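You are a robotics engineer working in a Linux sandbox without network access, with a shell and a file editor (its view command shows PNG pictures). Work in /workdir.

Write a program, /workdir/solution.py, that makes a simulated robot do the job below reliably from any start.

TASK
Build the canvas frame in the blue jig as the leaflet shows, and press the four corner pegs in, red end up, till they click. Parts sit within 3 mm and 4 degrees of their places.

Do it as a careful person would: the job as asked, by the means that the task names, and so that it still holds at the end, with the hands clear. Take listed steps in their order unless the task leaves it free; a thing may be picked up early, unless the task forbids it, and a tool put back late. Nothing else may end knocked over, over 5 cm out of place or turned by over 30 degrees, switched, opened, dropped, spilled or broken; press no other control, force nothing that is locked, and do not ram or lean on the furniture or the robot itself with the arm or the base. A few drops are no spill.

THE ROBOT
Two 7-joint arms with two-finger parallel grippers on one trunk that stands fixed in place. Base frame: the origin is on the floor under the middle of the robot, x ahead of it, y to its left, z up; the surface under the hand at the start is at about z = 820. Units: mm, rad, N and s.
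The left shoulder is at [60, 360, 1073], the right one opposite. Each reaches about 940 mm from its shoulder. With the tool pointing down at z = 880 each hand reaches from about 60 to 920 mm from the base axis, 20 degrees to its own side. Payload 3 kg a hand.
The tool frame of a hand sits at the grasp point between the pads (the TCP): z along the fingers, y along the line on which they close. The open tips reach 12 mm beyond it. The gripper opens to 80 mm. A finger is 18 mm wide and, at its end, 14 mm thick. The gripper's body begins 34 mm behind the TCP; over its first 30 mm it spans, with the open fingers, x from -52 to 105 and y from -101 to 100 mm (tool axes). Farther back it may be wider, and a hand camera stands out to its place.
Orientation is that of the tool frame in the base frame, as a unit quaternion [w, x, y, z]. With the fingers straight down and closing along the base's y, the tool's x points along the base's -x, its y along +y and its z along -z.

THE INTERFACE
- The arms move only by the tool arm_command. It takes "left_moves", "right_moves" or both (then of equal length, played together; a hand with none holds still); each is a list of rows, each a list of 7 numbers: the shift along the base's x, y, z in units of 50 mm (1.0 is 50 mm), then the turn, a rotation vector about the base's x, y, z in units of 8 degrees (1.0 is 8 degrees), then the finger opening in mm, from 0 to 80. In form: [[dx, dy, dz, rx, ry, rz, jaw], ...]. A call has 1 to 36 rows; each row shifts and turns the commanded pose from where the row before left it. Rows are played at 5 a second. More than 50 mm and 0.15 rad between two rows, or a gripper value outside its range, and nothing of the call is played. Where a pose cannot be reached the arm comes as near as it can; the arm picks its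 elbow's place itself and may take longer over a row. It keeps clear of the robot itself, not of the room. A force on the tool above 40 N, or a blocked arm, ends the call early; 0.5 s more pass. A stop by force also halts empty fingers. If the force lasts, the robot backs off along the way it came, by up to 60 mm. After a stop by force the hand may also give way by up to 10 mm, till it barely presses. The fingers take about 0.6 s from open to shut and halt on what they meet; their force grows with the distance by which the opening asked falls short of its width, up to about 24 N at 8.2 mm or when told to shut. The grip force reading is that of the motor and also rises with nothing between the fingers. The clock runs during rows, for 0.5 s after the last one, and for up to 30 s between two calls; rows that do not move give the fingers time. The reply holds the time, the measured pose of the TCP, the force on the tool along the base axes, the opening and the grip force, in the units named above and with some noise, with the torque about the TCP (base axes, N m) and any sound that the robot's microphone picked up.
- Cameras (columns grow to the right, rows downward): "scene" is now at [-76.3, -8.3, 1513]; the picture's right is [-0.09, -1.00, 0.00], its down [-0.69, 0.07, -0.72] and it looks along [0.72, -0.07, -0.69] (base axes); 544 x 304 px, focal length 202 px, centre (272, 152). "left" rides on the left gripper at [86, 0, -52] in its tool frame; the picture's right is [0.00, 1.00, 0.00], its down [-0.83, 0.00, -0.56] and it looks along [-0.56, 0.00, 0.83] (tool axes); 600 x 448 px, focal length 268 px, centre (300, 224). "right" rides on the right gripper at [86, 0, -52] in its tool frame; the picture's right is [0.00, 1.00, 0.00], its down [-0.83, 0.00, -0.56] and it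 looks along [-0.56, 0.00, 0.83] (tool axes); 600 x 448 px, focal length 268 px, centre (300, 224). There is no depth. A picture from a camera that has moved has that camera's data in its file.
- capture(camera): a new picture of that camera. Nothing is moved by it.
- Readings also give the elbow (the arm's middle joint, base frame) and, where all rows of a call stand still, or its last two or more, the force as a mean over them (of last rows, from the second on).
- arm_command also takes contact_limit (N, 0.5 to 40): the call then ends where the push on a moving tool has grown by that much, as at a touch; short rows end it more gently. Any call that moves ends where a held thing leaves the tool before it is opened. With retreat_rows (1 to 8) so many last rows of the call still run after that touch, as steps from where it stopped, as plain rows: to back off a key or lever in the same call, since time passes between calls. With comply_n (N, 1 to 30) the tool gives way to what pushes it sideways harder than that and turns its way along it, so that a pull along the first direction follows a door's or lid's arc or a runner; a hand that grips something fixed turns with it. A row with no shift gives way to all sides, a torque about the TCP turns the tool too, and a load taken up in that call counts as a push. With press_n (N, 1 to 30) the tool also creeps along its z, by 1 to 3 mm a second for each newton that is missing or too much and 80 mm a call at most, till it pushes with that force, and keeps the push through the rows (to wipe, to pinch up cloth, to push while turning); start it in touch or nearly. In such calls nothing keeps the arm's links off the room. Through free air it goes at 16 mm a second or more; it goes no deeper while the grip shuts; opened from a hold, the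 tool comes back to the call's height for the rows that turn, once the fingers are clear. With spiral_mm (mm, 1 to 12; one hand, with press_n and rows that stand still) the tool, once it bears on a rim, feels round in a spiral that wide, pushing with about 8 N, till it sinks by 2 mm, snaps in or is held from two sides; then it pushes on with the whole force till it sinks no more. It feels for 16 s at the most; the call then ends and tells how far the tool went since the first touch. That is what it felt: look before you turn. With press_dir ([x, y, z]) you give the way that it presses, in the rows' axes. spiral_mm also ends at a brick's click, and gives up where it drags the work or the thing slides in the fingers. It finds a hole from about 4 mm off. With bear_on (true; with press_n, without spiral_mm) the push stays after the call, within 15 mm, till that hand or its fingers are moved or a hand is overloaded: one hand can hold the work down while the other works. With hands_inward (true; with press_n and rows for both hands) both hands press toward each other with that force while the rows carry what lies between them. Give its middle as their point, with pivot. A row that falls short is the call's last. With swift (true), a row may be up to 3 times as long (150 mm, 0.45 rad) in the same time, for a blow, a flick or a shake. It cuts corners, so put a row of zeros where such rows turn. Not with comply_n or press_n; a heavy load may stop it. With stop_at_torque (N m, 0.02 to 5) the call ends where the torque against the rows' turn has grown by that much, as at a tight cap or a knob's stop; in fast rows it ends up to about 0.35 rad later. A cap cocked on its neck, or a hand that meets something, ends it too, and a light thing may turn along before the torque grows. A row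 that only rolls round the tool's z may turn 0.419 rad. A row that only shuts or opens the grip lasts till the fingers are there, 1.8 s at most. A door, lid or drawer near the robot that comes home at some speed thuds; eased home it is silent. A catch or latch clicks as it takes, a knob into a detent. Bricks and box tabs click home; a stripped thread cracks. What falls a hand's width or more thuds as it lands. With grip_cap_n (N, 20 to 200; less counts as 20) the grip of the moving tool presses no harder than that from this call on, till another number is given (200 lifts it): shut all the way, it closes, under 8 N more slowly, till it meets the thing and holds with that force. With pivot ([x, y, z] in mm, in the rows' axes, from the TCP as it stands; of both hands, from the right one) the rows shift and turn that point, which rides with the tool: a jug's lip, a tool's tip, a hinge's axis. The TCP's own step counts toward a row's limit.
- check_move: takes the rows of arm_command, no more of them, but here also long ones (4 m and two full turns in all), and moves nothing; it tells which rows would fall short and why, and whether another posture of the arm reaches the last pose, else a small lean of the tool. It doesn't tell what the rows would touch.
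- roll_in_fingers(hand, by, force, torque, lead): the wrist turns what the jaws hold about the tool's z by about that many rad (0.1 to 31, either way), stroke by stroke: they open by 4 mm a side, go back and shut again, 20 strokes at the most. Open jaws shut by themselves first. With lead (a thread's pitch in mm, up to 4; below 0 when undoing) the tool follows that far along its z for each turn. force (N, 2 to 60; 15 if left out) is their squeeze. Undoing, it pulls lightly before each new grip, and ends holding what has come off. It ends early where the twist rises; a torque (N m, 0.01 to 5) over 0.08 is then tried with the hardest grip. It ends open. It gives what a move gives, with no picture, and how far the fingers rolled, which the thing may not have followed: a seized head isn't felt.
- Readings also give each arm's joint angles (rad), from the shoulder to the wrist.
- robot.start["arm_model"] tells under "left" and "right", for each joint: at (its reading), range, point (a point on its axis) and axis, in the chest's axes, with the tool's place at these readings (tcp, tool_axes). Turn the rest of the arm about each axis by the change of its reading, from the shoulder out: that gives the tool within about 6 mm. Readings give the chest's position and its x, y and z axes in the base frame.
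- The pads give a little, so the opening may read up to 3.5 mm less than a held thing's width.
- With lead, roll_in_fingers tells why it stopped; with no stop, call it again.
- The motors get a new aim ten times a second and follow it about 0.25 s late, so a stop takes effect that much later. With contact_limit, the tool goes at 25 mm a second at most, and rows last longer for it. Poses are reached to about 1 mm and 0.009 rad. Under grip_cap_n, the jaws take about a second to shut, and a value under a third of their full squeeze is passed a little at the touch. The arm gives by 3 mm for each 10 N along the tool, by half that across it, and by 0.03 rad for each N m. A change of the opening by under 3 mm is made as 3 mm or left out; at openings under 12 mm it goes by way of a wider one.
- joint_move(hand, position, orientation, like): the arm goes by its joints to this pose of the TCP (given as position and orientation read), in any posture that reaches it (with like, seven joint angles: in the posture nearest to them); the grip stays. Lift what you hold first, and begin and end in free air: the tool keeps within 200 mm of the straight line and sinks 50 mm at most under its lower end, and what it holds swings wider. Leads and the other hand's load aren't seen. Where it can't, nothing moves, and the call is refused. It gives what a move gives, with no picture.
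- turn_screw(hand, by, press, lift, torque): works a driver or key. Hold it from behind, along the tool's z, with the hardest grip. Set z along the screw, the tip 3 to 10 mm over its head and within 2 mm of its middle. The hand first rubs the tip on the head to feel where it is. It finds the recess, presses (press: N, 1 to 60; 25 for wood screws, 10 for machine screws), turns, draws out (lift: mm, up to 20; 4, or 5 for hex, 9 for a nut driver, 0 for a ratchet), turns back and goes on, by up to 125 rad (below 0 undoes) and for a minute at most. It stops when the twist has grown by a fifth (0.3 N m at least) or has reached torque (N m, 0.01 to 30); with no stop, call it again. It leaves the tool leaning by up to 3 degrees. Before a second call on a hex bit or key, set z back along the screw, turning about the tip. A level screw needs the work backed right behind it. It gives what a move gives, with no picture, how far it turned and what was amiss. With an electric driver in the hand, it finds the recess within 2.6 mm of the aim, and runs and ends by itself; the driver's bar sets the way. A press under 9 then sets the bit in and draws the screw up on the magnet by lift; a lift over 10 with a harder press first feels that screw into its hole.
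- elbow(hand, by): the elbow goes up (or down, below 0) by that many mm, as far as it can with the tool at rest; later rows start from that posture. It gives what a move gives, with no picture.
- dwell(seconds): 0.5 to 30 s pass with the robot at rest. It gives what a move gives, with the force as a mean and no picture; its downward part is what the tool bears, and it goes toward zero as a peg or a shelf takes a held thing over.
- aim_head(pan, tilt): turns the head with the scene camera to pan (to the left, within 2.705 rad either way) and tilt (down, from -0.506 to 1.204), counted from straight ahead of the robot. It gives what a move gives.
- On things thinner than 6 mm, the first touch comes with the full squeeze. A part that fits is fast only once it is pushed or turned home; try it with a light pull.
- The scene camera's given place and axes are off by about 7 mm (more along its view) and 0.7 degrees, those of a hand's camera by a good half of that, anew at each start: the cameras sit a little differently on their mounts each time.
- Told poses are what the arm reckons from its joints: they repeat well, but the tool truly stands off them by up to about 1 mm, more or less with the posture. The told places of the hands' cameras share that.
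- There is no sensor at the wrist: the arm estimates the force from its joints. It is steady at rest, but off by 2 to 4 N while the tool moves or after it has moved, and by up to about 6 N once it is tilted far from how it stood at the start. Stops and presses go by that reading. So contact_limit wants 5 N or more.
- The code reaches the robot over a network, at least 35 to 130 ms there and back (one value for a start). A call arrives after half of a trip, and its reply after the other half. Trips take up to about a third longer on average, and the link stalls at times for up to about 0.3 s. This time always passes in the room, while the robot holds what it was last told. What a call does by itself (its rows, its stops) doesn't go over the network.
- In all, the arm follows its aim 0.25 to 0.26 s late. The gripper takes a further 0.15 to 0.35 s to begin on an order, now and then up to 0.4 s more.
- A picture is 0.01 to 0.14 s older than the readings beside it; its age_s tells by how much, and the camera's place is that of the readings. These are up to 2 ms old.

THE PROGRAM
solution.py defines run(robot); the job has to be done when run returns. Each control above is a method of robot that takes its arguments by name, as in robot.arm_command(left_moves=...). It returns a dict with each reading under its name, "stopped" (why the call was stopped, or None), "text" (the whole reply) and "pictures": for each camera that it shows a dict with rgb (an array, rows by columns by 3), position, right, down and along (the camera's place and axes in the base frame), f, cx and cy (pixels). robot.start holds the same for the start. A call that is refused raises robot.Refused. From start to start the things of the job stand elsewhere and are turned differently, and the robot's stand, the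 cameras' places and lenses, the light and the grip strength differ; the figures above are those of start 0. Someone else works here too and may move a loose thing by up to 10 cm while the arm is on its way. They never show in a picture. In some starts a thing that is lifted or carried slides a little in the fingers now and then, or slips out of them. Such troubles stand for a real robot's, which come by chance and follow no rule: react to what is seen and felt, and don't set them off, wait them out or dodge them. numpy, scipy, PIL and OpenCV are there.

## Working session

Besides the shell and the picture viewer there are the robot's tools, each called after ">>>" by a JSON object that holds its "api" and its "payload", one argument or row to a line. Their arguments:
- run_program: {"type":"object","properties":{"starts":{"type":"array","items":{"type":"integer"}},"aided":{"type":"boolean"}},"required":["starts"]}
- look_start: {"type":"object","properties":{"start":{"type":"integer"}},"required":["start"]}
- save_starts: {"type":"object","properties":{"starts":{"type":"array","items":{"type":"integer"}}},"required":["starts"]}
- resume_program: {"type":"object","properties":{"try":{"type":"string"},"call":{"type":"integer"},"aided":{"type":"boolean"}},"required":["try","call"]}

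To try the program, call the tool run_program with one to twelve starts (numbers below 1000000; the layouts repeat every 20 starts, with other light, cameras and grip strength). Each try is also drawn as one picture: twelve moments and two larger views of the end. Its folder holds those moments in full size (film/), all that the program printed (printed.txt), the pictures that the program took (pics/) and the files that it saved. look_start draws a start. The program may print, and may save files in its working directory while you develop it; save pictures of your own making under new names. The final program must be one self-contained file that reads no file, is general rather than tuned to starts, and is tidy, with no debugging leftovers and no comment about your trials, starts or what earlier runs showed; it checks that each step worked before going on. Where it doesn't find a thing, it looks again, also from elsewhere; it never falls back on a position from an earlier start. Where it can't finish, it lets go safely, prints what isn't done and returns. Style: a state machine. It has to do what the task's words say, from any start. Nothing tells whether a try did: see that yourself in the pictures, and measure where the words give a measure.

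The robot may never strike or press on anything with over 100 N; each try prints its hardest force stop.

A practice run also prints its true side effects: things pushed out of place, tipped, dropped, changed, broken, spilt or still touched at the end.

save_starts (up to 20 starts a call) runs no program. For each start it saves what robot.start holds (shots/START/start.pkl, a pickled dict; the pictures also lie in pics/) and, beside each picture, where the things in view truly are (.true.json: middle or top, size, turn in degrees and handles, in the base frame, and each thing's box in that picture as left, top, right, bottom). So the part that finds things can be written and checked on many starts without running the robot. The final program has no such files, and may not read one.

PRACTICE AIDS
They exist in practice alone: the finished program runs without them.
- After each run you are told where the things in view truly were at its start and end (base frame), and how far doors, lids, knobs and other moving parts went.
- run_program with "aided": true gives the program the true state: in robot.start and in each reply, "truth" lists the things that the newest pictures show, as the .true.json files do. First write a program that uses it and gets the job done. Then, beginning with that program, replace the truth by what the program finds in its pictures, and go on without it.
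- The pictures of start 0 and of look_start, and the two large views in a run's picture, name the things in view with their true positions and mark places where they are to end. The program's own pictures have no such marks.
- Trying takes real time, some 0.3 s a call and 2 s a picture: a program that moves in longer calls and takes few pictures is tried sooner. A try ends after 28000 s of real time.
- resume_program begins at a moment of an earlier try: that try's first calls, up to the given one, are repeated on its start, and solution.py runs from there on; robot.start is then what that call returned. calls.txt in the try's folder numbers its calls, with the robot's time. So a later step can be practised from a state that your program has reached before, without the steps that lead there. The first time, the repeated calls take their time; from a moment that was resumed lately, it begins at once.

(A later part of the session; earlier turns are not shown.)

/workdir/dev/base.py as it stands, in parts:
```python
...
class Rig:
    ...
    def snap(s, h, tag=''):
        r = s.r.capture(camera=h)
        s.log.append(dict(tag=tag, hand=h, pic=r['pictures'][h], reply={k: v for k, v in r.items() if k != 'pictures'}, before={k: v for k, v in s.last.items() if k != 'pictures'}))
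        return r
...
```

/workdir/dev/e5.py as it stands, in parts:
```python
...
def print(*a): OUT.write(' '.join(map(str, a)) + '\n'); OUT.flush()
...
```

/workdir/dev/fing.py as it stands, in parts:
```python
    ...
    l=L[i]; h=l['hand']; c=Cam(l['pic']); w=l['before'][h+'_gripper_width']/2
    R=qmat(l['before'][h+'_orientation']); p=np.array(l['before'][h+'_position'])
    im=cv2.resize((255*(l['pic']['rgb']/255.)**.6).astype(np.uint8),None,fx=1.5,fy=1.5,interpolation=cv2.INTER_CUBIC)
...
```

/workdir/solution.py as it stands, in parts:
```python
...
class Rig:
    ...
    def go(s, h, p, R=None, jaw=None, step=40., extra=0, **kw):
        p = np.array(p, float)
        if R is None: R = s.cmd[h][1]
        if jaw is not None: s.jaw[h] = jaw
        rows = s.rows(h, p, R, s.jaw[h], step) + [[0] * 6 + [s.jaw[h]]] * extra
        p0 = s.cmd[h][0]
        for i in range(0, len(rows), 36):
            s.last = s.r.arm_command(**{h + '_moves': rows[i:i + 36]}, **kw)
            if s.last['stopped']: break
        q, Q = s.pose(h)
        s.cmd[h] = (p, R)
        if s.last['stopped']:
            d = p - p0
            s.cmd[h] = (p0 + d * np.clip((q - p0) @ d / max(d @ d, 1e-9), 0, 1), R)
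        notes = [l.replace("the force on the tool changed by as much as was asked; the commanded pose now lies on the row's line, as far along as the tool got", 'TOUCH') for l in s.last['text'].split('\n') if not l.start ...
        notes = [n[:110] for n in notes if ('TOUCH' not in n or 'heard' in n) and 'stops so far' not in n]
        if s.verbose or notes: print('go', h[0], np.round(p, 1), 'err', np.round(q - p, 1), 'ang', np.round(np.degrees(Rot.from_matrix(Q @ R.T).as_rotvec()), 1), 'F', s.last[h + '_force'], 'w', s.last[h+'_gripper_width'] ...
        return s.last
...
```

View /workdir/view/m.png

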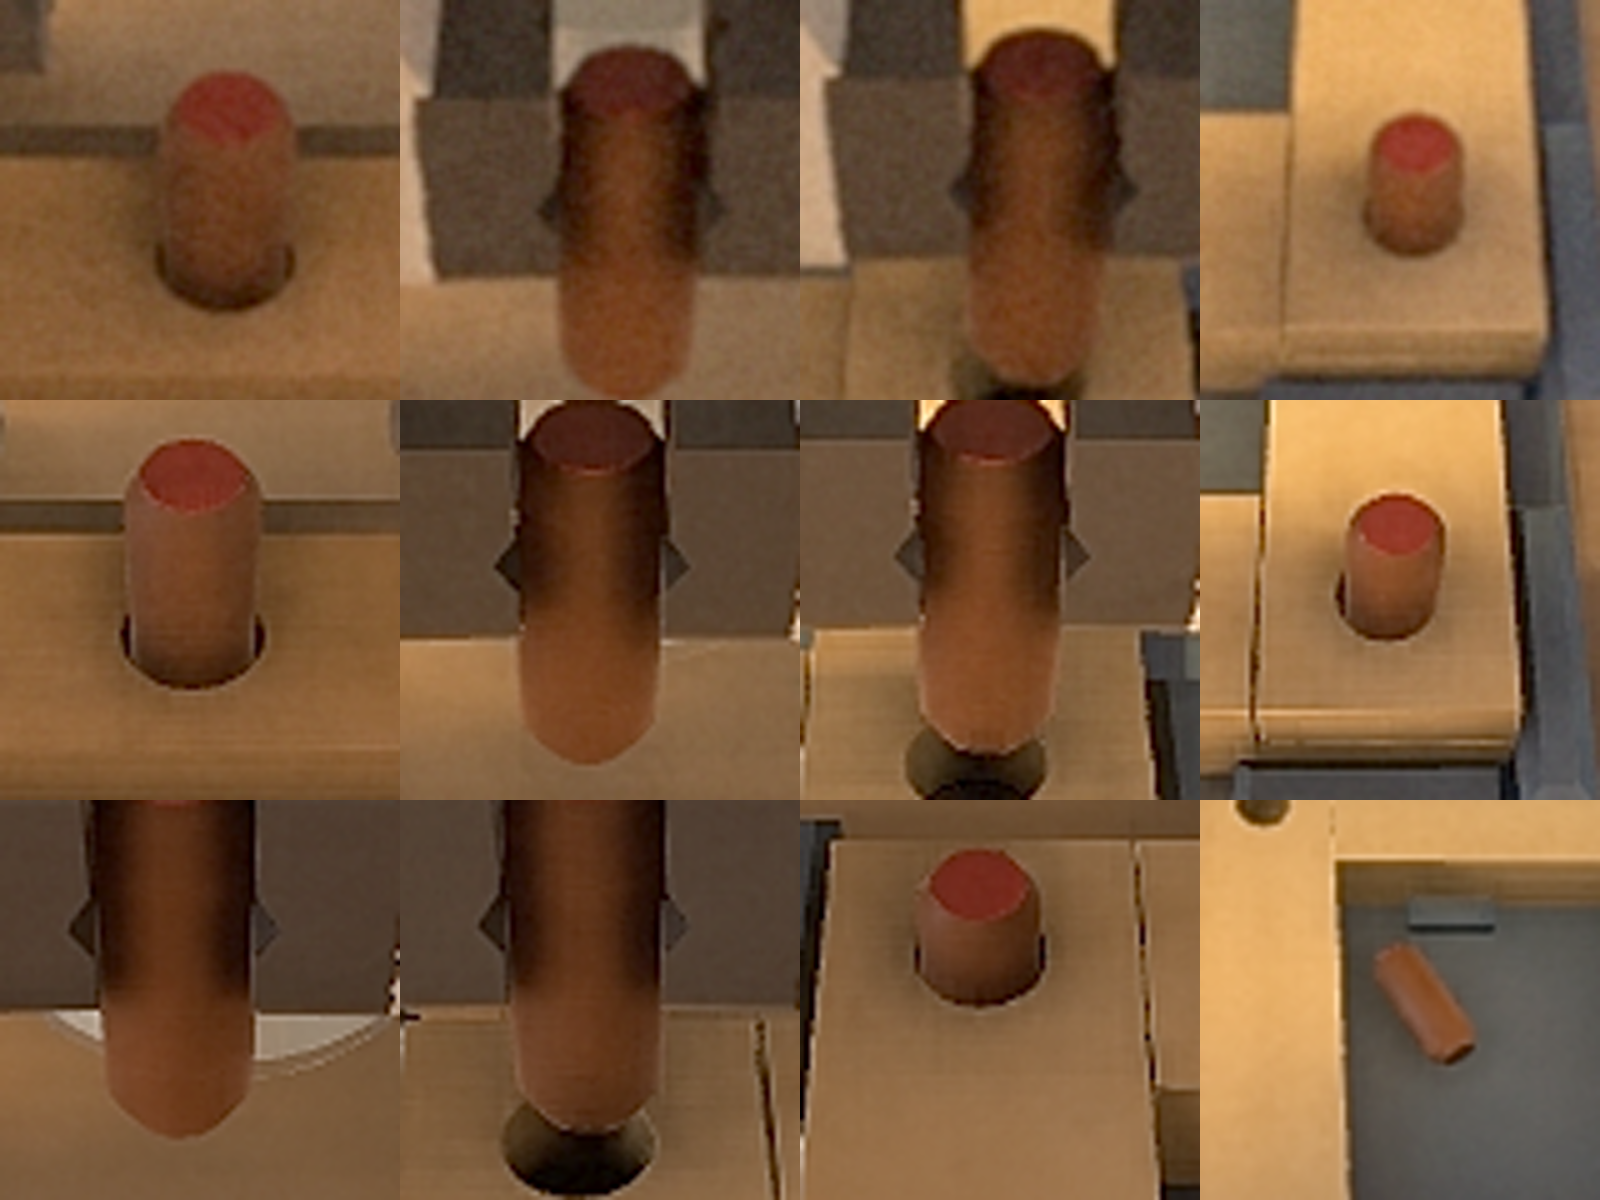

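```bash
mkdir -p /workdir/src && cd /workdir && cat > src/a_geometry.py <<'E'
"""Builds the canvas frame in its jig and presses the four corner pegs home.

The hand cameras find each thing by fitting a model of its edges to their
pictures. A state machine then takes the parts in the leaflet's order, checks
every step by sight and by touch, and goes back a step where one has failed.
Lengths are in mm, forces in N, and angles in degrees unless they are called rad.
"""
from enum import Enum, auto
from itertools import product

import cv2
import numpy as np
from scipy.spatial.transform import Rotation

UP = np.array([0.0, 0.0, 1.0])


# ---------------------------------------------------------------- geometry

def unit(vectors):
    return vectors / np.maximum(np.linalg.norm(vectors, axis=-1, keepdims=True), 1e-9)


def turn(x=0.0, y=0.0, z=0.0):
    """The rotation matrix of a rotation vector."""
    return Rotation.from_rotvec([x, y, z], degrees=True).as_matrix()


def rotation_vector(matrix):
    return Rotation.from_matrix(matrix).as_rotvec(degrees=True)


def angle_between(a, b):
    return np.degrees(np.arccos(np.clip(unit(a) @ unit(b), -1.0, 1.0)))


def grid(*axes):
    return np.stack(np.meshgrid(*axes, indexing="ij"), -1).reshape(-1, len(axes))


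def span(limit, step):
    """Evenly spaced values from -limit to limit, zero among them."""
    count = int(np.ceil(limit / step))
    return np.linspace(-limit, limit, 2 * count + 1)


class Pose:
    """A rigid placement: position t and rotation matrix R."""

    def __init__(self, t=(0.0, 0.0, 0.0), R=None):
        self.t = np.array(t, float)
        self.R = np.eye(3) if R is None else R

    def __call__(self, points):
        return np.asarray(points, float) @ self.R.T + self.t

    def __matmul__(self, other):
        return Pose(self(other.t), self.R @ other.R)

    def local(self, points):
        return (np.asarray(points, float) - self.t) @ self.R

    def inverse(self):
        return Pose(-self.t @ self.R, self.R.T)

    def shifted(self, shift):
        return Pose(self.t + shift, self.R)

    def at_height(self, z):
        return Pose((self.t[0], self.t[1], z), self.R)

    def nudged(self, twist):
        """This pose after a shift and a turn in its own axes."""
        return self @ Pose(twist[:3], turn(*twist[3:]))

    def twist_to(self, other):
        return np.r_[self.local(other.t), rotation_vector(self.R.T @ other.R)]

    @property
    def yaw(self):
        return np.degrees(np.arctan2(self.R[1, 0], self.R[0, 0]))

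    @property
    def tilt(self):
        return angle_between(self.R[:, 2], UP)


# ------------------------------------------------------------------ shapes

def box(x, y, z):
    """The low and the high corner of a box that spans three ranges."""
    return np.sort(np.array([x, y, z], float), axis=1).T


def line(a, b, step=3.0):
    """Samples (point, direction) along a straight edge, short of its ends."""
    a, b = np.array(a, float), np.array(b, float)
    length = np.linalg.norm(b - a)
    count = max(1, round((length - 2.0) / step))
    along = 1.0 + (np.arange(count) + 0.5) / count * (length - 2.0)
    way = (b - a) / length
    return np.hstack([a + along[:, None] * way, np.tile(way, (count, 1))])


def rectangle(x, y, z, step=3.0):
    """Samples of a level rectangle, anticlockwise as seen from above."""
    (x0, x1), (y0, y1) = sorted(x), sorted(y)
    corners = [(x0, y0, z), (x1, y0, z), (x1, y1, z), (x0, y1, z)]
    return np.vstack([line(corners[k - 1], corners[k], step) for k in range(4)])


def arc(x, z, radius, count, start=0.0, end=360.0):
    """Samples of a level arc round (x, 0, z)."""
    a = np.radians(start + (np.arange(count) + 0.5) / count * (end - start))
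    way, zero = np.sign(end - start), np.zeros(count)
    return np.stack([x + radius * np.cos(a), radius * np.sin(a), z + zero,
                     -way * np.sin(a), way * np.cos(a), zero], 1)


class Shape:
    """What a thing looks like, in its own axes.

    boxes make up its bulk and edges are samples of all its edges. outline
    holds the samples that stand out from above; seen from there, the side that
    has more of the tint (weights of red, green and blue) lies to their left.
    A round shape is always taken as turning its x axis to the camera.
    """

    def __init__(self, name, boxes, edges, outline, tint, round_=False):
        self.name = name
        self.boxes = np.array(boxes)
        self.edges = np.vstack(edges)
        self.outline = np.vstack(outline).astype(np.float32)
        self.tint = tint
        self.round = round_
        self.half = np.abs(self.boxes).max(axis=(0, 1))
        self.cloud = np.vstack([
            grid(*[np.linspace(lo, hi, 2 + int((hi - lo) / 7)) for lo, hi in b.T])
            for b in self.boxes])


def bar_shape(name, half_width, profile, slabs, tops, holes):
    """A bar along x: its side profile, the slabs in it, its top faces and its holes."""
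    y = (-half_width, half_width)
    edges = [arc(x, z, 6.3, 20) for x, z in holes]
    for (x0, z0), (x1, z1) in zip(profile, profile[1:] + profile[:1]):
        edges.append(line((x0, y[0], z0), (x0, y[1], z0), 2.0))
        edges += [line((x0, side, z0), (x1, side, z1)) for side in y]
    outline = [rectangle(x, y, z, 9.0) for x, z in tops]
    outline += [arc(x, z, 6.3, 8, 360.0, 0.0) for x, z in holes]
    return Shape(name, [box(x, y, z) for x, z in slabs], edges, outline, (0.4, 0.6, 0.0))


def long_bar_shape():
    half = [(120, -9), (120, 0), (87.3, 0), (87.3, 9), (13.6, 9), (13.6, 0)]
    return bar_shape(
        "long bar", 16.0, half + [(-x, z) for x, z in half[::-1]],
        slabs=[((-120, 120), (-9, 0)), ((13.6, 87.3), (-9, 9)), ((-87.3, -13.6), (-9, 9))],
        tops=[((s * a, s * b), z) for s in (1, -1) for a, b, z in ((13.6, 87.3, 9), (87.3, 120, 0))],
        holes=[(104, 0), (-104, 0)])


def cross_bar_shape(name, half_width, holes):
    half = [(57.5, -9), (57.5, 0), (90, 0), (90, 9)]
    return bar_shape(
        name, half_width, half + [(-x, z) for x, z in half[::-1]],
        slabs=[((-90, 90), (0, 9)), ((-57.5, 57.5), (-9, 9))],
        tops=[((-90, 90), 9)], holes=holes)


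def peg_shape():
    """A peg along z, with the red end at the top."""
    sides = [line((0, 6, 11.5), (0, 6, -10), 2.0), line((0, -6, -10), (0, -6, 11.5), 2.0)]
    top, tip = arc(0, 14, 4.8, 12), arc(0, -14, 4.2, 5, -70.0, 70.0)
    return Shape("peg", [box((-3.5, 3.5), (-6, 6), (-14, 14))], sides + [top, tip],
                 sides + [top, tip], (1.5, -1.5, 0.0), round_=True)


def jig_shape():
    """The jig, from the middle of its floor; the long bars lie along its y."""
    plate = ((-102, 102), (-132, 132))
    boxes = [box(*plate, (-FLOOR, 0))]
    edges = [rectangle(*plate, 0), rectangle(*plate, -FLOOR)]
    stops = [((55, 100), (120.6, 130.3), 13.0, 2.5), ((90.6, 100), (85, 120.5), 8.3, 2.5),
             ((50.5, 57.3), (50.5, 70), 6.3, 1.6)]
    for sx, sy, (x, y, top, bevel) in product((1, -1), (1, -1), stops):
        x, y, inset = sx * np.array(x), sy * np.array(y), np.array([bevel, -bevel])
        boxes.append(box(x, y, (0, top)))
        edges += [rectangle(x, y, 0), rectangle(x, y, top - 2.8),
                  rectangle(x + sx * inset, y + sy * inset, top)]
    return Shape("jig", boxes, edges, [rectangle(*plate, 0, 14.0)], (-0.6, 0.0, 0.6))


FLOOR = 6.0          # the jig's floor above the board
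BAR_HEIGHT = 18.0
LONG, PEG, JIG = long_bar_shape(), peg_shape(), jig_shape()
SHORT = cross_bar_shape("short bar", 16.0, [(74, 9), (-74, 9)])
BRACE = cross_bar_shape("cross brace", 13.0, [])


class Body:
    """A pose that is being estimated, with the shape of the thing if it is one.

    prior is where it was thought to be, and doubt says by how much that may be
    off, along and about its own axes.
    """

    def __init__(self, shape, pose, doubt=None):
        self.shape = shape
        self.expect(pose, doubt)

    def expect(self, pose, doubt):
        self.pose = self.prior = pose
        self.doubt = None if doubt is None else np.array(doubt, float)

    def points(self):
        return self.pose(self.shape.cloud)

    def distance(self, points):
        """How far points lie outside the body; below zero inside it."""
        local = self.pose.local(points)[:, None]
        outside = np.maximum(self.shape.boxes[:, 0] - local, local - self.shape.boxes[:, 1])
        gap = np.linalg.norm(np.maximum(outside, 0), axis=2) + np.minimum(outside.max(2), 0)
        return gap.min(1)

    def hides(self, points, eye):
        """Which points the body hides from the eye."""
        local = self.pose.local(points)[:, None]
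        ray = self.pose.local(eye) - local
        ray[np.abs(ray) < 1e-6] = 1e-6
        a = (self.shape.boxes[:, 0] + 0.4 - local) / ray
        b = (self.shape.boxes[:, 1] - 0.4 - local) / ray
        enter, leave = np.minimum(a, b).max(2), np.maximum(a, b).min(2)
        return (np.maximum(enter, 0) < np.minimum(leave, 1)).any(1)
E
cat > src/b_vision.py <<'E'


# ------------------------------------------------------------------ seeing

MOUNT_DOUBT = (4.0, 4.0, 4.0, 0.7, 0.7, 0.7)
ARM_DOUBT = (0.4, 0.4, 0.4, 0.08, 0.08, 0.08)


class View:
    """A picture from a hand camera, and where it was taken.

    The camera stands at its told place, corrected by the hand's mount and by
    a sway of this one picture. Both are estimated along with the things.
    """

    def __init__(self, picture, tool, opening, mount):
        self.rgb = picture["rgb"].astype(np.float32)
        self.smooth = cv2.GaussianBlur(self.rgb, (0, 0), 0.7)
        self.f = picture["f"]
        self.centre = np.array([picture["cx"] - 0.5, picture["cy"] - 0.5])
        axes = np.array([picture["right"], picture["down"], picture["along"]]).T
        self.told = Pose(tool.t, Rotation.from_matrix(axes).as_matrix())
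        self.tool, self.opening, self.mount = tool, opening, mount
        self.sway = Body(None, Pose(), ARM_DOUBT)
        self.fields = {}
        self.clear = self.clear_pixels()

    @property
    def pose(self):
        return self.told @ self.mount.pose @ self.sway.pose

    def project(self, points):
        seen = self.pose.local(points)
        return seen[:, :2] / np.maximum(seen[:, 2:], 1.0) * self.f + self.centre

    def clear_pixels(self):
        """Which pixels show something other than the hand itself."""
        clear = np.zeros(self.rgb.shape[:2], np.uint8)
        clear[4:-4, 4:-4] = 1
        w, margin = self.opening / 2, 1.0 if self.mount.doubt is None else 5.0
        pad = [(w, 12), (w + 14, 12), (w + 16, -8), (w, -9)]
        stem = [(w + 6, -8), (w + 16, -6), (w + 28, -32), (w + 8, -32)]
        pieces = [[(x, s * y, z) for x in (-9, 9) for y, z in piece]
                  for s in (1, -1) for piece in (pad, stem)]
        pieces.append([(x, y, -34) for x in (-20, 20) for y in (-100, 100)])
        for piece in pieces:
            swollen = (np.array(piece)[:, None] + margin * grid(*[(-1, 1)] * 3)).reshape(-1, 3)
            corners = self.project(self.tool(swollen)).astype(np.int32)
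            cv2.fillConvexPoly(clear, cv2.convexHull(corners), 0)
        return clear.astype(bool)

    def shows(self, points):
        rows, columns = self.clear.shape
        u, v = np.rint(self.project(points)).T
        clear = self.clear[v.clip(0, rows - 1).astype(int), u.clip(0, columns - 1).astype(int)]
        return clear & (self.pose.local(points)[:, 2] > 25)

    def field(self, tint, blur):
        """Arrows across the picture's edges toward the tint, spread by blur pixels."""
        if (tint, None) not in self.fields:
            level = np.log(cv2.GaussianBlur(self.rgb, (0, 0), 1.0) + 12) @ np.float32(tint)
            dx, dy = (cv2.Sobel(level, cv2.CV_32F, *d) / 8 for d in ((1, 0), (0, 1)))
            size = np.hypot(dx, dy) + 1e-6
            thin = cv2.Canny(np.int16(dx * 8000), np.int16(dy * 8000), 80, 120, L2gradient=True)
            weight = (thin > 0) * self.clear * np.clip(size / 0.035, 0, 1) / size
            self.fields[tint, None] = np.float32(np.dstack([dx * weight, dy * weight]))
        if (tint, blur) not in self.fields:
            arrows = cv2.GaussianBlur(self.fields[tint, None], (0, 0), blur) * (2.5 * blur)
            arrows /= np.maximum(np.linalg.norm(arrows, axis=2, keepdims=True), 1)
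            self.fields[tint, blur] = np.dstack([arrows, self.clear.astype(np.float32)])
        return self.fields[tint, blur]

    def nearest_edges(self, pixels, normals, reach):
        """How far along each normal the best edge within reach lies, and its contrast."""
        steps = np.arange(-reach - 1, reach + 1.01, 0.25)
        track = pixels[:, None] + normals[:, None] * steps[:, None]
        beside = (normals[:, ::-1] * (1, -1))[:, None]
        colours = sum(cv2.remap(self.smooth, np.float32(track + k * beside), None, cv2.INTER_CUBIC)
                      for k in (-1, 0, 1)) / 3
        contrast = np.linalg.norm(colours[:, 4:] - colours[:, :-4], axis=2)
        contrast /= np.sqrt(colours.mean(axis=(1, 2)) + 10)[:, None]
        offsets = steps[3:-3]
        before, here, after = contrast[:, :-2], contrast[:, 1:-1], contrast[:, 2:]
        merit = ((here >= before) & (here > after)) * here * np.exp(-(offsets / reach) ** 2)
        best = np.arange(len(merit)), merit.argmax(1)
        a, b, c = before[best], here[best], after[best]
        between = 0.125 * (a - c) / np.minimum(a - 2 * b + c, -1e-6)
        return offsets[best[1]] + between.clip(-0.25, 0.25), b * (merit[best] > 0)


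def facing(positions, rotations, eye):
    """Rotations turned about their z so that their x points toward the eye."""
    z = rotations[..., 2]
    y = unit(np.cross(z, eye - positions))
    return np.stack([np.cross(y, z), y, z], -1)


class Match:
    """The edge samples of a body that a view should show, and the edges found by them."""

    def __init__(self, body, view, others, reach):
        self.body, self.view = body, view
        eye, pose = view.pose.t, body.pose
        if body.shape.round:
            pose = Pose(pose.t, facing(pose.t, pose.R, eye))
        points, ways = pose(body.shape.edges[:, :3]), body.shape.edges[:, 3:] @ pose.R.T
        keep = np.flatnonzero(view.shows(points))
        for screen in [Body(body.shape, pose)] + [b for b in others if b is not body]:
            keep = keep[~screen.hides(points[keep], eye)]
        points, self.count = points[keep], len(keep)
        self.local = body.pose.local(points)
        pixels = view.project(points)
        self.normals = unit(view.project(points + 0.1 * ways[keep]) - pixels)[:, ::-1] * (1, -1)
        self.offsets, contrast = (view.nearest_edges(pixels, self.normals, reach)
                                  if self.count else np.zeros((2, 0)))
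        self.found = pixels + self.normals * self.offsets[:, None]
        self.weights = np.clip((contrast - 0.25) / 1.0, 0, 1)

    def equations(self):
        """The misses in pixels, and each unknown's effect on them."""
        camera, points = self.view.pose, self.body.pose(self.local)
        seen = camera.local(points)
        misses = ((self.view.project(points) - self.found) * self.normals).sum(1)
        inward = -(self.normals * seen[:, :2]).sum(1) / seen[:, 2]
        pull = np.c_[self.normals, inward] * (self.view.f / seen[:, 2:]) @ camera.R.T

        def effect(pose):
            moment = np.radians(np.cross(points - pose.t, pull))
            return np.hstack([pull @ pose.R, moment @ pose.R])

        of_camera = -effect(camera)
        return misses, [(self.body, effect(self.body.pose)),
                        (self.view.mount, of_camera), (self.view.sway, of_camera)]


def adjust(bodies, views, free, screens=(), reaches=(4, 3, 2, 1.5, 1.5)):
    """Moves the free poses till the edges of the bodies lie on those of the pictures."""
    slot = {id(body): slice(6 * k, 6 * k + 6) for k, body in enumerate(free)}
    firmness = np.concatenate([body.doubt for body in free]) ** -2.0
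    others = list(bodies) + list(screens)
    for reach in reaches:
        matches = [Match(body, view, others, reach) for body in bodies for view in views]
        for _ in range(3):
            normal = np.diag(firmness)
            slope = firmness * np.concatenate([b.prior.twist_to(b.pose) for b in free])
            for match in matches:
                misses, effects = match.equations()
                weights = match.weights / (1 + (misses / (0.3 * reach)) ** 2)
                effects = [(slot[id(b)], e) for b, e in effects if id(b) in slot]
                for rows, a in effects:
                    slope[rows] += a.T @ (weights * misses)
                    for columns, b in effects:
                        normal[rows, columns] += a.T @ (weights[:, None] * b)
            step = -np.linalg.solve(normal, slope)
            for body in free:
                body.pose = body.pose.nudged(step[slot[id(body)]])


def support(body, views, screens=()):
    """The share of a body's visible edges that the pictures bear out."""
    matches = [Match(body, view, screens, 2.0) for view in views]
    borne = sum((m.weights * np.exp(-(m.offsets / 0.9) ** 2)).sum() for m in matches)
    return borne / max(sum(m.count for m in matches), 0.15 * len(body.shape.edges))


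def likeness(shape, views, positions, rotations, blur):
    """For many poses at once, how well the shape's outline lies on edges of its tint."""
    total, shown = np.zeros((2, len(positions)))
    for view, start in product(views, range(0, len(positions), 4000)):
        chunk, camera = slice(start, start + 4000), view.pose
        t, R = positions[chunk], rotations[chunk]
        R = np.float32(camera.R.T @ (facing(t, R, camera.t) if shape.round else R))
        x, y, z = (R[:, k] @ shape.outline[:, :3].T + np.float32(camera.local(t)[:, k:k + 1])
                   for k in range(3))
        dx, dy, dz = (R[:, k] @ shape.outline[:, 3:].T for k in range(3))
        z = np.maximum(z, 1)
        x, y = x / z, y / z
        dx, dy = dx - x * dz, dy - y * dz
        (cx, cy), f = np.float32(view.centre), np.float32(view.f)
        arrows = cv2.remap(view.field(shape.tint, blur), x * f + cx, y * f + cy, cv2.INTER_LINEAR)
        across = (arrows[..., 0] * dy - arrows[..., 1] * dx) / (np.hypot(dx, dy) + 1e-6)
        total[chunk] += (across * arrows[..., 2]).sum(1)
        shown[chunk] += arrows[..., 2].sum(1)
    return total / (shown + 0.15 * len(shape.outline) * len(views))


def offspring(pose, twists):
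    """The positions and rotations of a pose under many twists."""
    turns = Rotation.from_rotvec(twists[:, 3:], degrees=True).as_matrix()
    return pose(twists[:, :3]), pose.R @ turns


def search(shape, views, seeds, scatter, count=4, blur=4.0):
    """The likeliest distinct poses of a shape, grown from seeds (positions, rotations).

    scatter is how far, along and about its own axes, a seed may lie from the truth.
    """
    positions, rotations = seeds
    merit = likeness(shape, views, positions, rotations, blur)
    ends = rotations @ (shape.half * np.eye(3)[shape.half.argmax()])
    dice, found = np.random.default_rng(0), []
    while len(found) < count and merit.max() > 0.02:
        k = merit.argmax()
        pose = Pose(positions[k], rotations[k])
        apart = np.minimum(*(np.linalg.norm(ends + s * ends[k], axis=1) for s in (1, -1)))
        merit[np.linalg.norm(positions - pose.t, axis=1) + apart < 0.12 * shape.half.max() + 4] = 0
        for size in (1.0, 0.8, 0.6, 0.45, 0.3, 0.2):
            twists = dice.normal(size=(250, 6)) * scatter * size
            twists[0] = 0
            t, R = offspring(pose, twists)
            k = likeness(shape, views, t, R, max(1.0, round(blur * size))).argmax()
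            pose = Pose(t[k], R[k])
        found.append(pose)
    return found
E
cat > dev/lib.py <<'E'
import pickle,sys,time,glob
for f in sorted(glob.glob('/workdir/src/[ab]_*.py')): exec(compile(open(f).read(),f,'exec'))
np.set_printoptions(suppress=True,linewidth=200,precision=2)
def qmat(q): return Rotation.from_quat([q[1],q[2],q[3],q[0]]).as_matrix()
def tool_of(r,h): return Pose(r[h+'_position'],qmat(r[h+'_orientation']))
def new_mount(pic,tool):
    R=np.array([pic['right'],pic['down'],pic['along']]).T
    return Body(None,Pose((pic['position']-tool.t)@R),MOUNT_DOUBT)
def draw(view,bodies,s=2,screens=()):
    im=cv2.resize((255*(view.rgb/255.)**.7*(0.6+0.4*view.clear[...,None])).astype(np.uint8),None,fx=s,fy=s,interpolation=cv2.INTER_CUBIC)
    for b in bodies:
        m=Match(b,view,list(bodies)+list(screens),2.0)
        for (u,v),w,o in zip((view.project(b.pose(m.local))+.5)*s-.5,m.weights,m.offsets):
            cv2.circle(im,(int(round(u)),int(round(v))),1,(0,255,0) if w>.3 and abs(o)<.9 else (255,0,255),-1)
    return np.ascontiguousarray(im[::-1,::-1])
def mont(ims,cols,out='/workdir/view/m.png'):
    h=max(i.shape[0] for i in ims); w=max(i.shape[1] for i in ims)
    ims=[np.pad(i,((0,h-i.shape[0]),(0,w-i.shape[1]),(0,0))) for i in ims]
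    while len(ims)%cols: ims.append(np.zeros_like(ims[0]))
    cv2.imwrite(out,np.vstack([np.hstack(ims[i:i+cols]) for i in range(0,len(ims),cols)])[:,:,::-1])
def flat_seeds(centre,rx,ry,step,yaws):
    g=grid(span(rx,step),span(ry,step),yaws)
    return np.c_[g[:,:2],0*g[:,0]]+centre,Rotation.from_rotvec(g[:,2:]*UP,degrees=True).as_matrix()
E
cat > dev/t1.py <<'E'
exec(open('/workdir/dev/lib.py').read())
import json
for s in range(20):
    S=pickle.load(open(f'shots/{s}/start.pkl','rb'))
    tr=[t for f in glob.glob(f'shots/{s}/pics/*.true.json') for t in (lambda j:j if isinstance(j,list) else j.get('things',j))(json.load(open(f))) if 'jig' in t['name']][0]
    views=[]
    for h in('left','right'):
        tool=tool_of(S,h); views.append(View(S['pictures'][h],tool,80,new_mount(S['pictures'][h],tool)))
    o=[]
    for v in views:
        t0=time.time()
        c=search(JIG,[v],flat_seeds((600,0,852),200,350,8,span(24,4)),np.array([4,4,4,0,0,2]),3)
        sc=[likeness(JIG,[v],p.t[None],p.R[None],1.0)[0] for p in c]
        k=int(np.argmax(sc))
        o+=[np.round(c[k].t-tr['centre']+[0,0,3]),round(c[k].yaw,1),np.round(sc,2),round(time.time()-t0,1)]
    print(s,*o)
E
python3 dev/t1.py
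```

```text
0 [ 4. -3. -7.] 0.0 [0.66 0.67 0.65] 0.2 [ 6. -5. -2.] -0.3 [0.65 0.5  0.65] 0.2
1 [-1.  2. -2.] 0.4 [0.69 0.69 0.43] 0.2 [-0. -3.  5.] -0.1 [0.73 0.45 0.73] 0.2
2 [ 3.  2. -4.] 0.4 [0.65 0.46 0.65] 0.2 [-4.  1.  2.] 0.5 [0.68 0.49 0.45] 0.2
3 [ 1. -1.  8.] 0.2 [0.72 0.72 0.47] 0.2 [ 6. -4.  2.] -0.4 [0.69 0.46 0.44] 0.2
4 [-3.  4.  4.] -0.5 [0.65 0.43 0.42] 0.2 [ 3. -1. -6.] -0.4 [0.69 0.68 0.43] 0.2
5 [ 1. -5. -5.] -0.3 [0.61 0.37 0.34] 0.3 [-4.  2. -5.] 0.5 [0.72 0.54 0.72] 0.3
6 [ 0. -2.  2.] 0.0 [0.7  0.69 0.36] 0.2 [4. 0. 3.] 0.0 [0.74 0.55 0.49] 0.2
7 [-4. -4.  4.] -0.5 [0.68 0.44 0.43] 0.2 [ 6. -2. -5.] -0.1 [0.67 0.36 0.68] 0.2
8 [-0. -4.  5.] -0.1 [0.73 0.72 0.73] 0.2 [-1. -1.  3.] 0.2 [0.68 0.46 0.46] 0.2
9 [-2. -1. -2.] -0.1 [0.68 0.41 0.67] 0.2 [ 0. -3. -3.] -0.1 [0.7  0.7  0.46] 0.2
10 [-5. -0.  7.] -0.1 [0.73 0.73 0.73] 0.2 [  2.   6. -11.] 0.3 [0.64 0.54 0.41] 0.2
11 [ 1. -4.  5.] 0.6 [0.59 0.38 0.59] 0.2 [-3. -3. -6.] 0.3 [0.66 0.66 0.66] 0.2
12 [1. 1. 3.] -0.1 [0.63 0.57 0.63] 0.3 [-1. -0.  5.] 0.1 [0.68 0.47 0.68] 0.3
13 [ 2. -0. -1.] 0.0 [0.69 0.68 0.69] 0.2 [-7.  1.  5.] 0.4 [0.63 0.63 0.44] 0.2
14 [-1. -3.  1.] 0.1 [0.69 0.7  0.46] 0.2 [-5.  3.  1.] -0.2 [0.61 0.43 0.38] 0.2
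15 [-3. -2. -4.] -0.5 [0.66 0.49 0.45] 0.2 [-6.  4. -2.] 0.4 [0.68 0.68 0.44] 0.3
16 [ 1.  2. -0.] 0.3 [0.66 0.66 0.47] 0.3 [ 2. -1. -2.] -0.3 [0.7  0.37 0.48] 0.2
17 [-3.  3. -9.] -0.2 [0.64 0.46 0.44] 0.2 [-0.  1. -6.] -0.2 [0.67 0.58 0.41] 0.2
18 [ 0.  1. -4.] 0.0 [0.66 0.54 0.49] 0.2 [-2.  0. -4.] 0.1 [0.71 0.54 0.52] 0.2
19 [  4.  -4. -11.] 0.2 [0.7  0.71 0.7 ] 0.2 [-3. -2. -9.] 0.1 [0.69 0.69 0.43] 0.2
```

```bash
cd /workdir && cat > src/c_arm.py <<'E'


# -------------------------------------------------------------------- arms

DOWN = np.diag([-1.0, 1.0, -1.0])   # fingers down, camera on the robot's side
TIP = 12.0                          # the fingertips beyond the TCP
REACH = 795.0                       # from the shoulder, with the fingers down


def hand_points(opening):
    """Points on the fingers and under the hand's body, in the tool's axes."""
    w = opening / 2
    pad = grid(span(9, 4.5), w + np.linspace(0, 14, 4), np.linspace(-8, TIP, 5))
    stem = grid(span(9, 9), w + np.array([8, 16, 24]), (-28, -18))
    palm = grid(np.linspace(-52, 105, 12), span(101, 13), (-34,))
    fingers = np.vstack([pad, stem])
    return np.vstack([fingers, fingers * (1, -1, 1), palm])


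class Arm:
    """One arm, with its gripper and its camera."""

    def __init__(self, robot, side):
        self.robot, self.side = robot, side
        self.outward = 1.0 if side == "left" else -1.0
        self.reading = robot.start
        self.opening = 80.0
        chest = Pose(robot.start["chest position"], np.array(robot.start["chest axes"]).T)
        self.shoulder = chest(robot.start["arm_model"][side]["point"][0])
        self.rest = Pose(self.shoulder + (370, 110 * self.outward, -30), DOWN)
        picture = robot.capture(camera=side)["pictures"][side]
        offset = picture["position"] - self.tool.t
        self.mount = Body(None, Pose([offset @ picture[k] for k in ("right", "down", "along")]),
                          MOUNT_DOUBT)

    @property
    def tool(self):
        w, x, y, z = self.reading[self.side + "_orientation"]
        return Pose(self.reading[self.side + "_position"],
                    Rotation.from_quat([x, y, z, w]).as_matrix())

    @property
    def width(self):
        return self.reading[self.side + "_gripper_width"]

    def stretch(self, point):
        return np.linalg.norm((point - self.shoulder)[:2])

    def can_take(self, tool):
        """Whether the arm reaches a tool pose and its wrist turns that far."""
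        yaw = Pose(R=tool.R @ DOWN).yaw * self.outward
        return self.stretch(tool.t) <= REACH and -115 <= yaw <= 70

    def play(self, shift, rotation=(0, 0, 0), speed=200.0, still=2, **options):
        """Shifts and turns the tool along a straight line; True if nothing stopped it."""
        count = int(np.ceil(max(np.linalg.norm(shift) * 5 / speed, np.linalg.norm(rotation) / 7)))
        step = np.r_[np.divide(shift, 50), np.divide(rotation, 8)] / max(count, 1)
        rows = [step.tolist() + [self.opening]] * count + [[0.0] * 6 + [self.opening]] * still
        for k in range(0, len(rows), 36):
            moves = {self.side + "_moves": rows[k:k + 36]}
            self.reading = self.robot.arm_command(**moves, **options)
            if self.reading["stopped"]:
                return False
        return True

    def move(self, goal, speed=200.0, **options):
        """Goes straight to a tool pose; True if it got there."""
        for _ in range(3):
            tool = self.tool
            if not self.play(goal.t - tool.t, rotation_vector(goal.R @ tool.R.T), speed, **options):
                return False
            miss = self.tool.twist_to(goal)
            if np.linalg.norm(miss[:3]) < 2.0 and np.linalg.norm(miss[3:]) < 1.2:
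                return True
        return False

    def feel(self, goal, force):
        """Goes gently toward a tool pose till the push has grown by force."""
        tool = self.tool
        self.play(goal.t - tool.t, rotation_vector(goal.R @ tool.R.T), 15.0, contact_limit=force)

    def rise(self, height, speed=150.0):
        """Goes straight up to that height, if it is lower."""
        return self.tool.t[2] > height - 1 or self.move(self.tool.at_height(height), speed)

    def set_opening(self, opening):
        self.opening = float(opening)
        self.play((0, 0, 0), still=4, grip_cap_n=200)

    def wait(self, seconds):
        self.reading = self.robot.dwell(seconds=seconds)

    def look(self):
        picture = self.robot.capture(camera=self.side)["pictures"][self.side]
        return View(picture, self.tool, self.width, self.mount)
E
cat > dev/debug.py <<'E'


# ======== development only
import pickle, time as _time
np.set_printoptions(suppress=True, linewidth=200, precision=1)
_OUT = open('out.txt', 'w'); _LOG = []; _NOW = {'t': 0, 'truth': []}
def note(*a): _OUT.write(f"[{_NOW['t']:.0f}] " + ' '.join(map(str, a)) + '\n'); _OUT.flush()
class _Spy:
    def __init__(s, robot): s.r = robot; s.start = robot.start; s.Refused = robot.Refused; s.n = 0
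    def __getattr__(s, name):
        def call(**kw):
            r = getattr(s.r, name)(**kw); s.n += 1
            _NOW['t'] = r.get('time', _NOW['t']); _NOW['truth'] = r.get('truth', _NOW['truth']); _NOW['n'] = s.n
            if name == 'capture': _NOW['pic'] = r['pictures'][kw['camera']]
            else:
                extra = [l[:70] for l in r['text'].split('\n') if not l.startswith(('left', 'right', 'chest', 'time', 'head pan', 'stops so far', 'stopped: the force on the tool changed', 'force, mean'))]
                if extra: note('   call', s.n, *extra)
            return r
        return call
_look = Arm.look
def _spy_look(self):
    v = _look(self); v.index = len(_LOG)
    _LOG.append(dict(hand=self.side, pic=_NOW['pic'], tool=(v.tool.t, v.tool.R), opening=v.opening, truth=_NOW['truth'], t=_NOW['t'], call=_NOW['n'], tag=_NOW.get('state', ''), mount=(self.mount.pose.t, self.mount.pose.R)))
    return v
Arm.look = _spy_look
def _save(): pickle.dump(_LOG, open('log.pkl', 'wb'))
E
cat > dev/c1.py <<'E'
def run(robot):
    robot=_Spy(robot)
    J=np.array([t for t in robot.start['truth'] if 'jig' in t['name']][0]['centre'])*[1,1,0]+[0,0,852]
    arms=[Arm(robot,s) for s in('left','right')]
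    for a in arms: a.look()
    for a in arms: a.move(a.rest)
    for a in arms:
        o=a.outward
        for x,y,z,rx,ry,rz in((-25,0,135,0,0,0),(-25,0,135,0,0,-60),(-25,10,135,0,0,45),(10,0,140,0,25,0),(-60,0,110,0,-15,0),(-30,0,135,20,0,0),(-30,0,135,-20,0,0),(0,0,50,0,0,0),(0,104,45,0,0,0),(74,50,45,0,0,0)):
            _NOW['state']=f'cal{rx},{ry},{rz}'
            g=Pose(J+(x,y*o,z),turn(z=rz*o)@turn(rx,ry)@DOWN)
            ok=a.move(g); v=a.look(); note(a.side,ok,a.tool.twist_to(g))
        a.rise(1000)
        _NOW['state']='side'
        for y,rz in((265,0),(265,-35)):
            a.move(Pose(J+(-15,y*o,160),turn(z=rz*o)@DOWN)); a.look()
        _NOW['state']='hover'
        for x,y,z,w in ((-3,318.45,46,80),(-78,318.45,46,80),(80,189,52,24),(80,345,52,24)) if o>0 else ((0,-190,40,50),(0,-265,40,44),(0,-340,40,50)):
            a.opening=w; a.move(Pose(J+(x,y,z),DOWN)); a.look()
        a.rise(1000); a.move(a.rest)
    _save()
E
cat src/[abc]_*.py dev/debug.py dev/c1.py > solution.py
```

```text
(no output)
```

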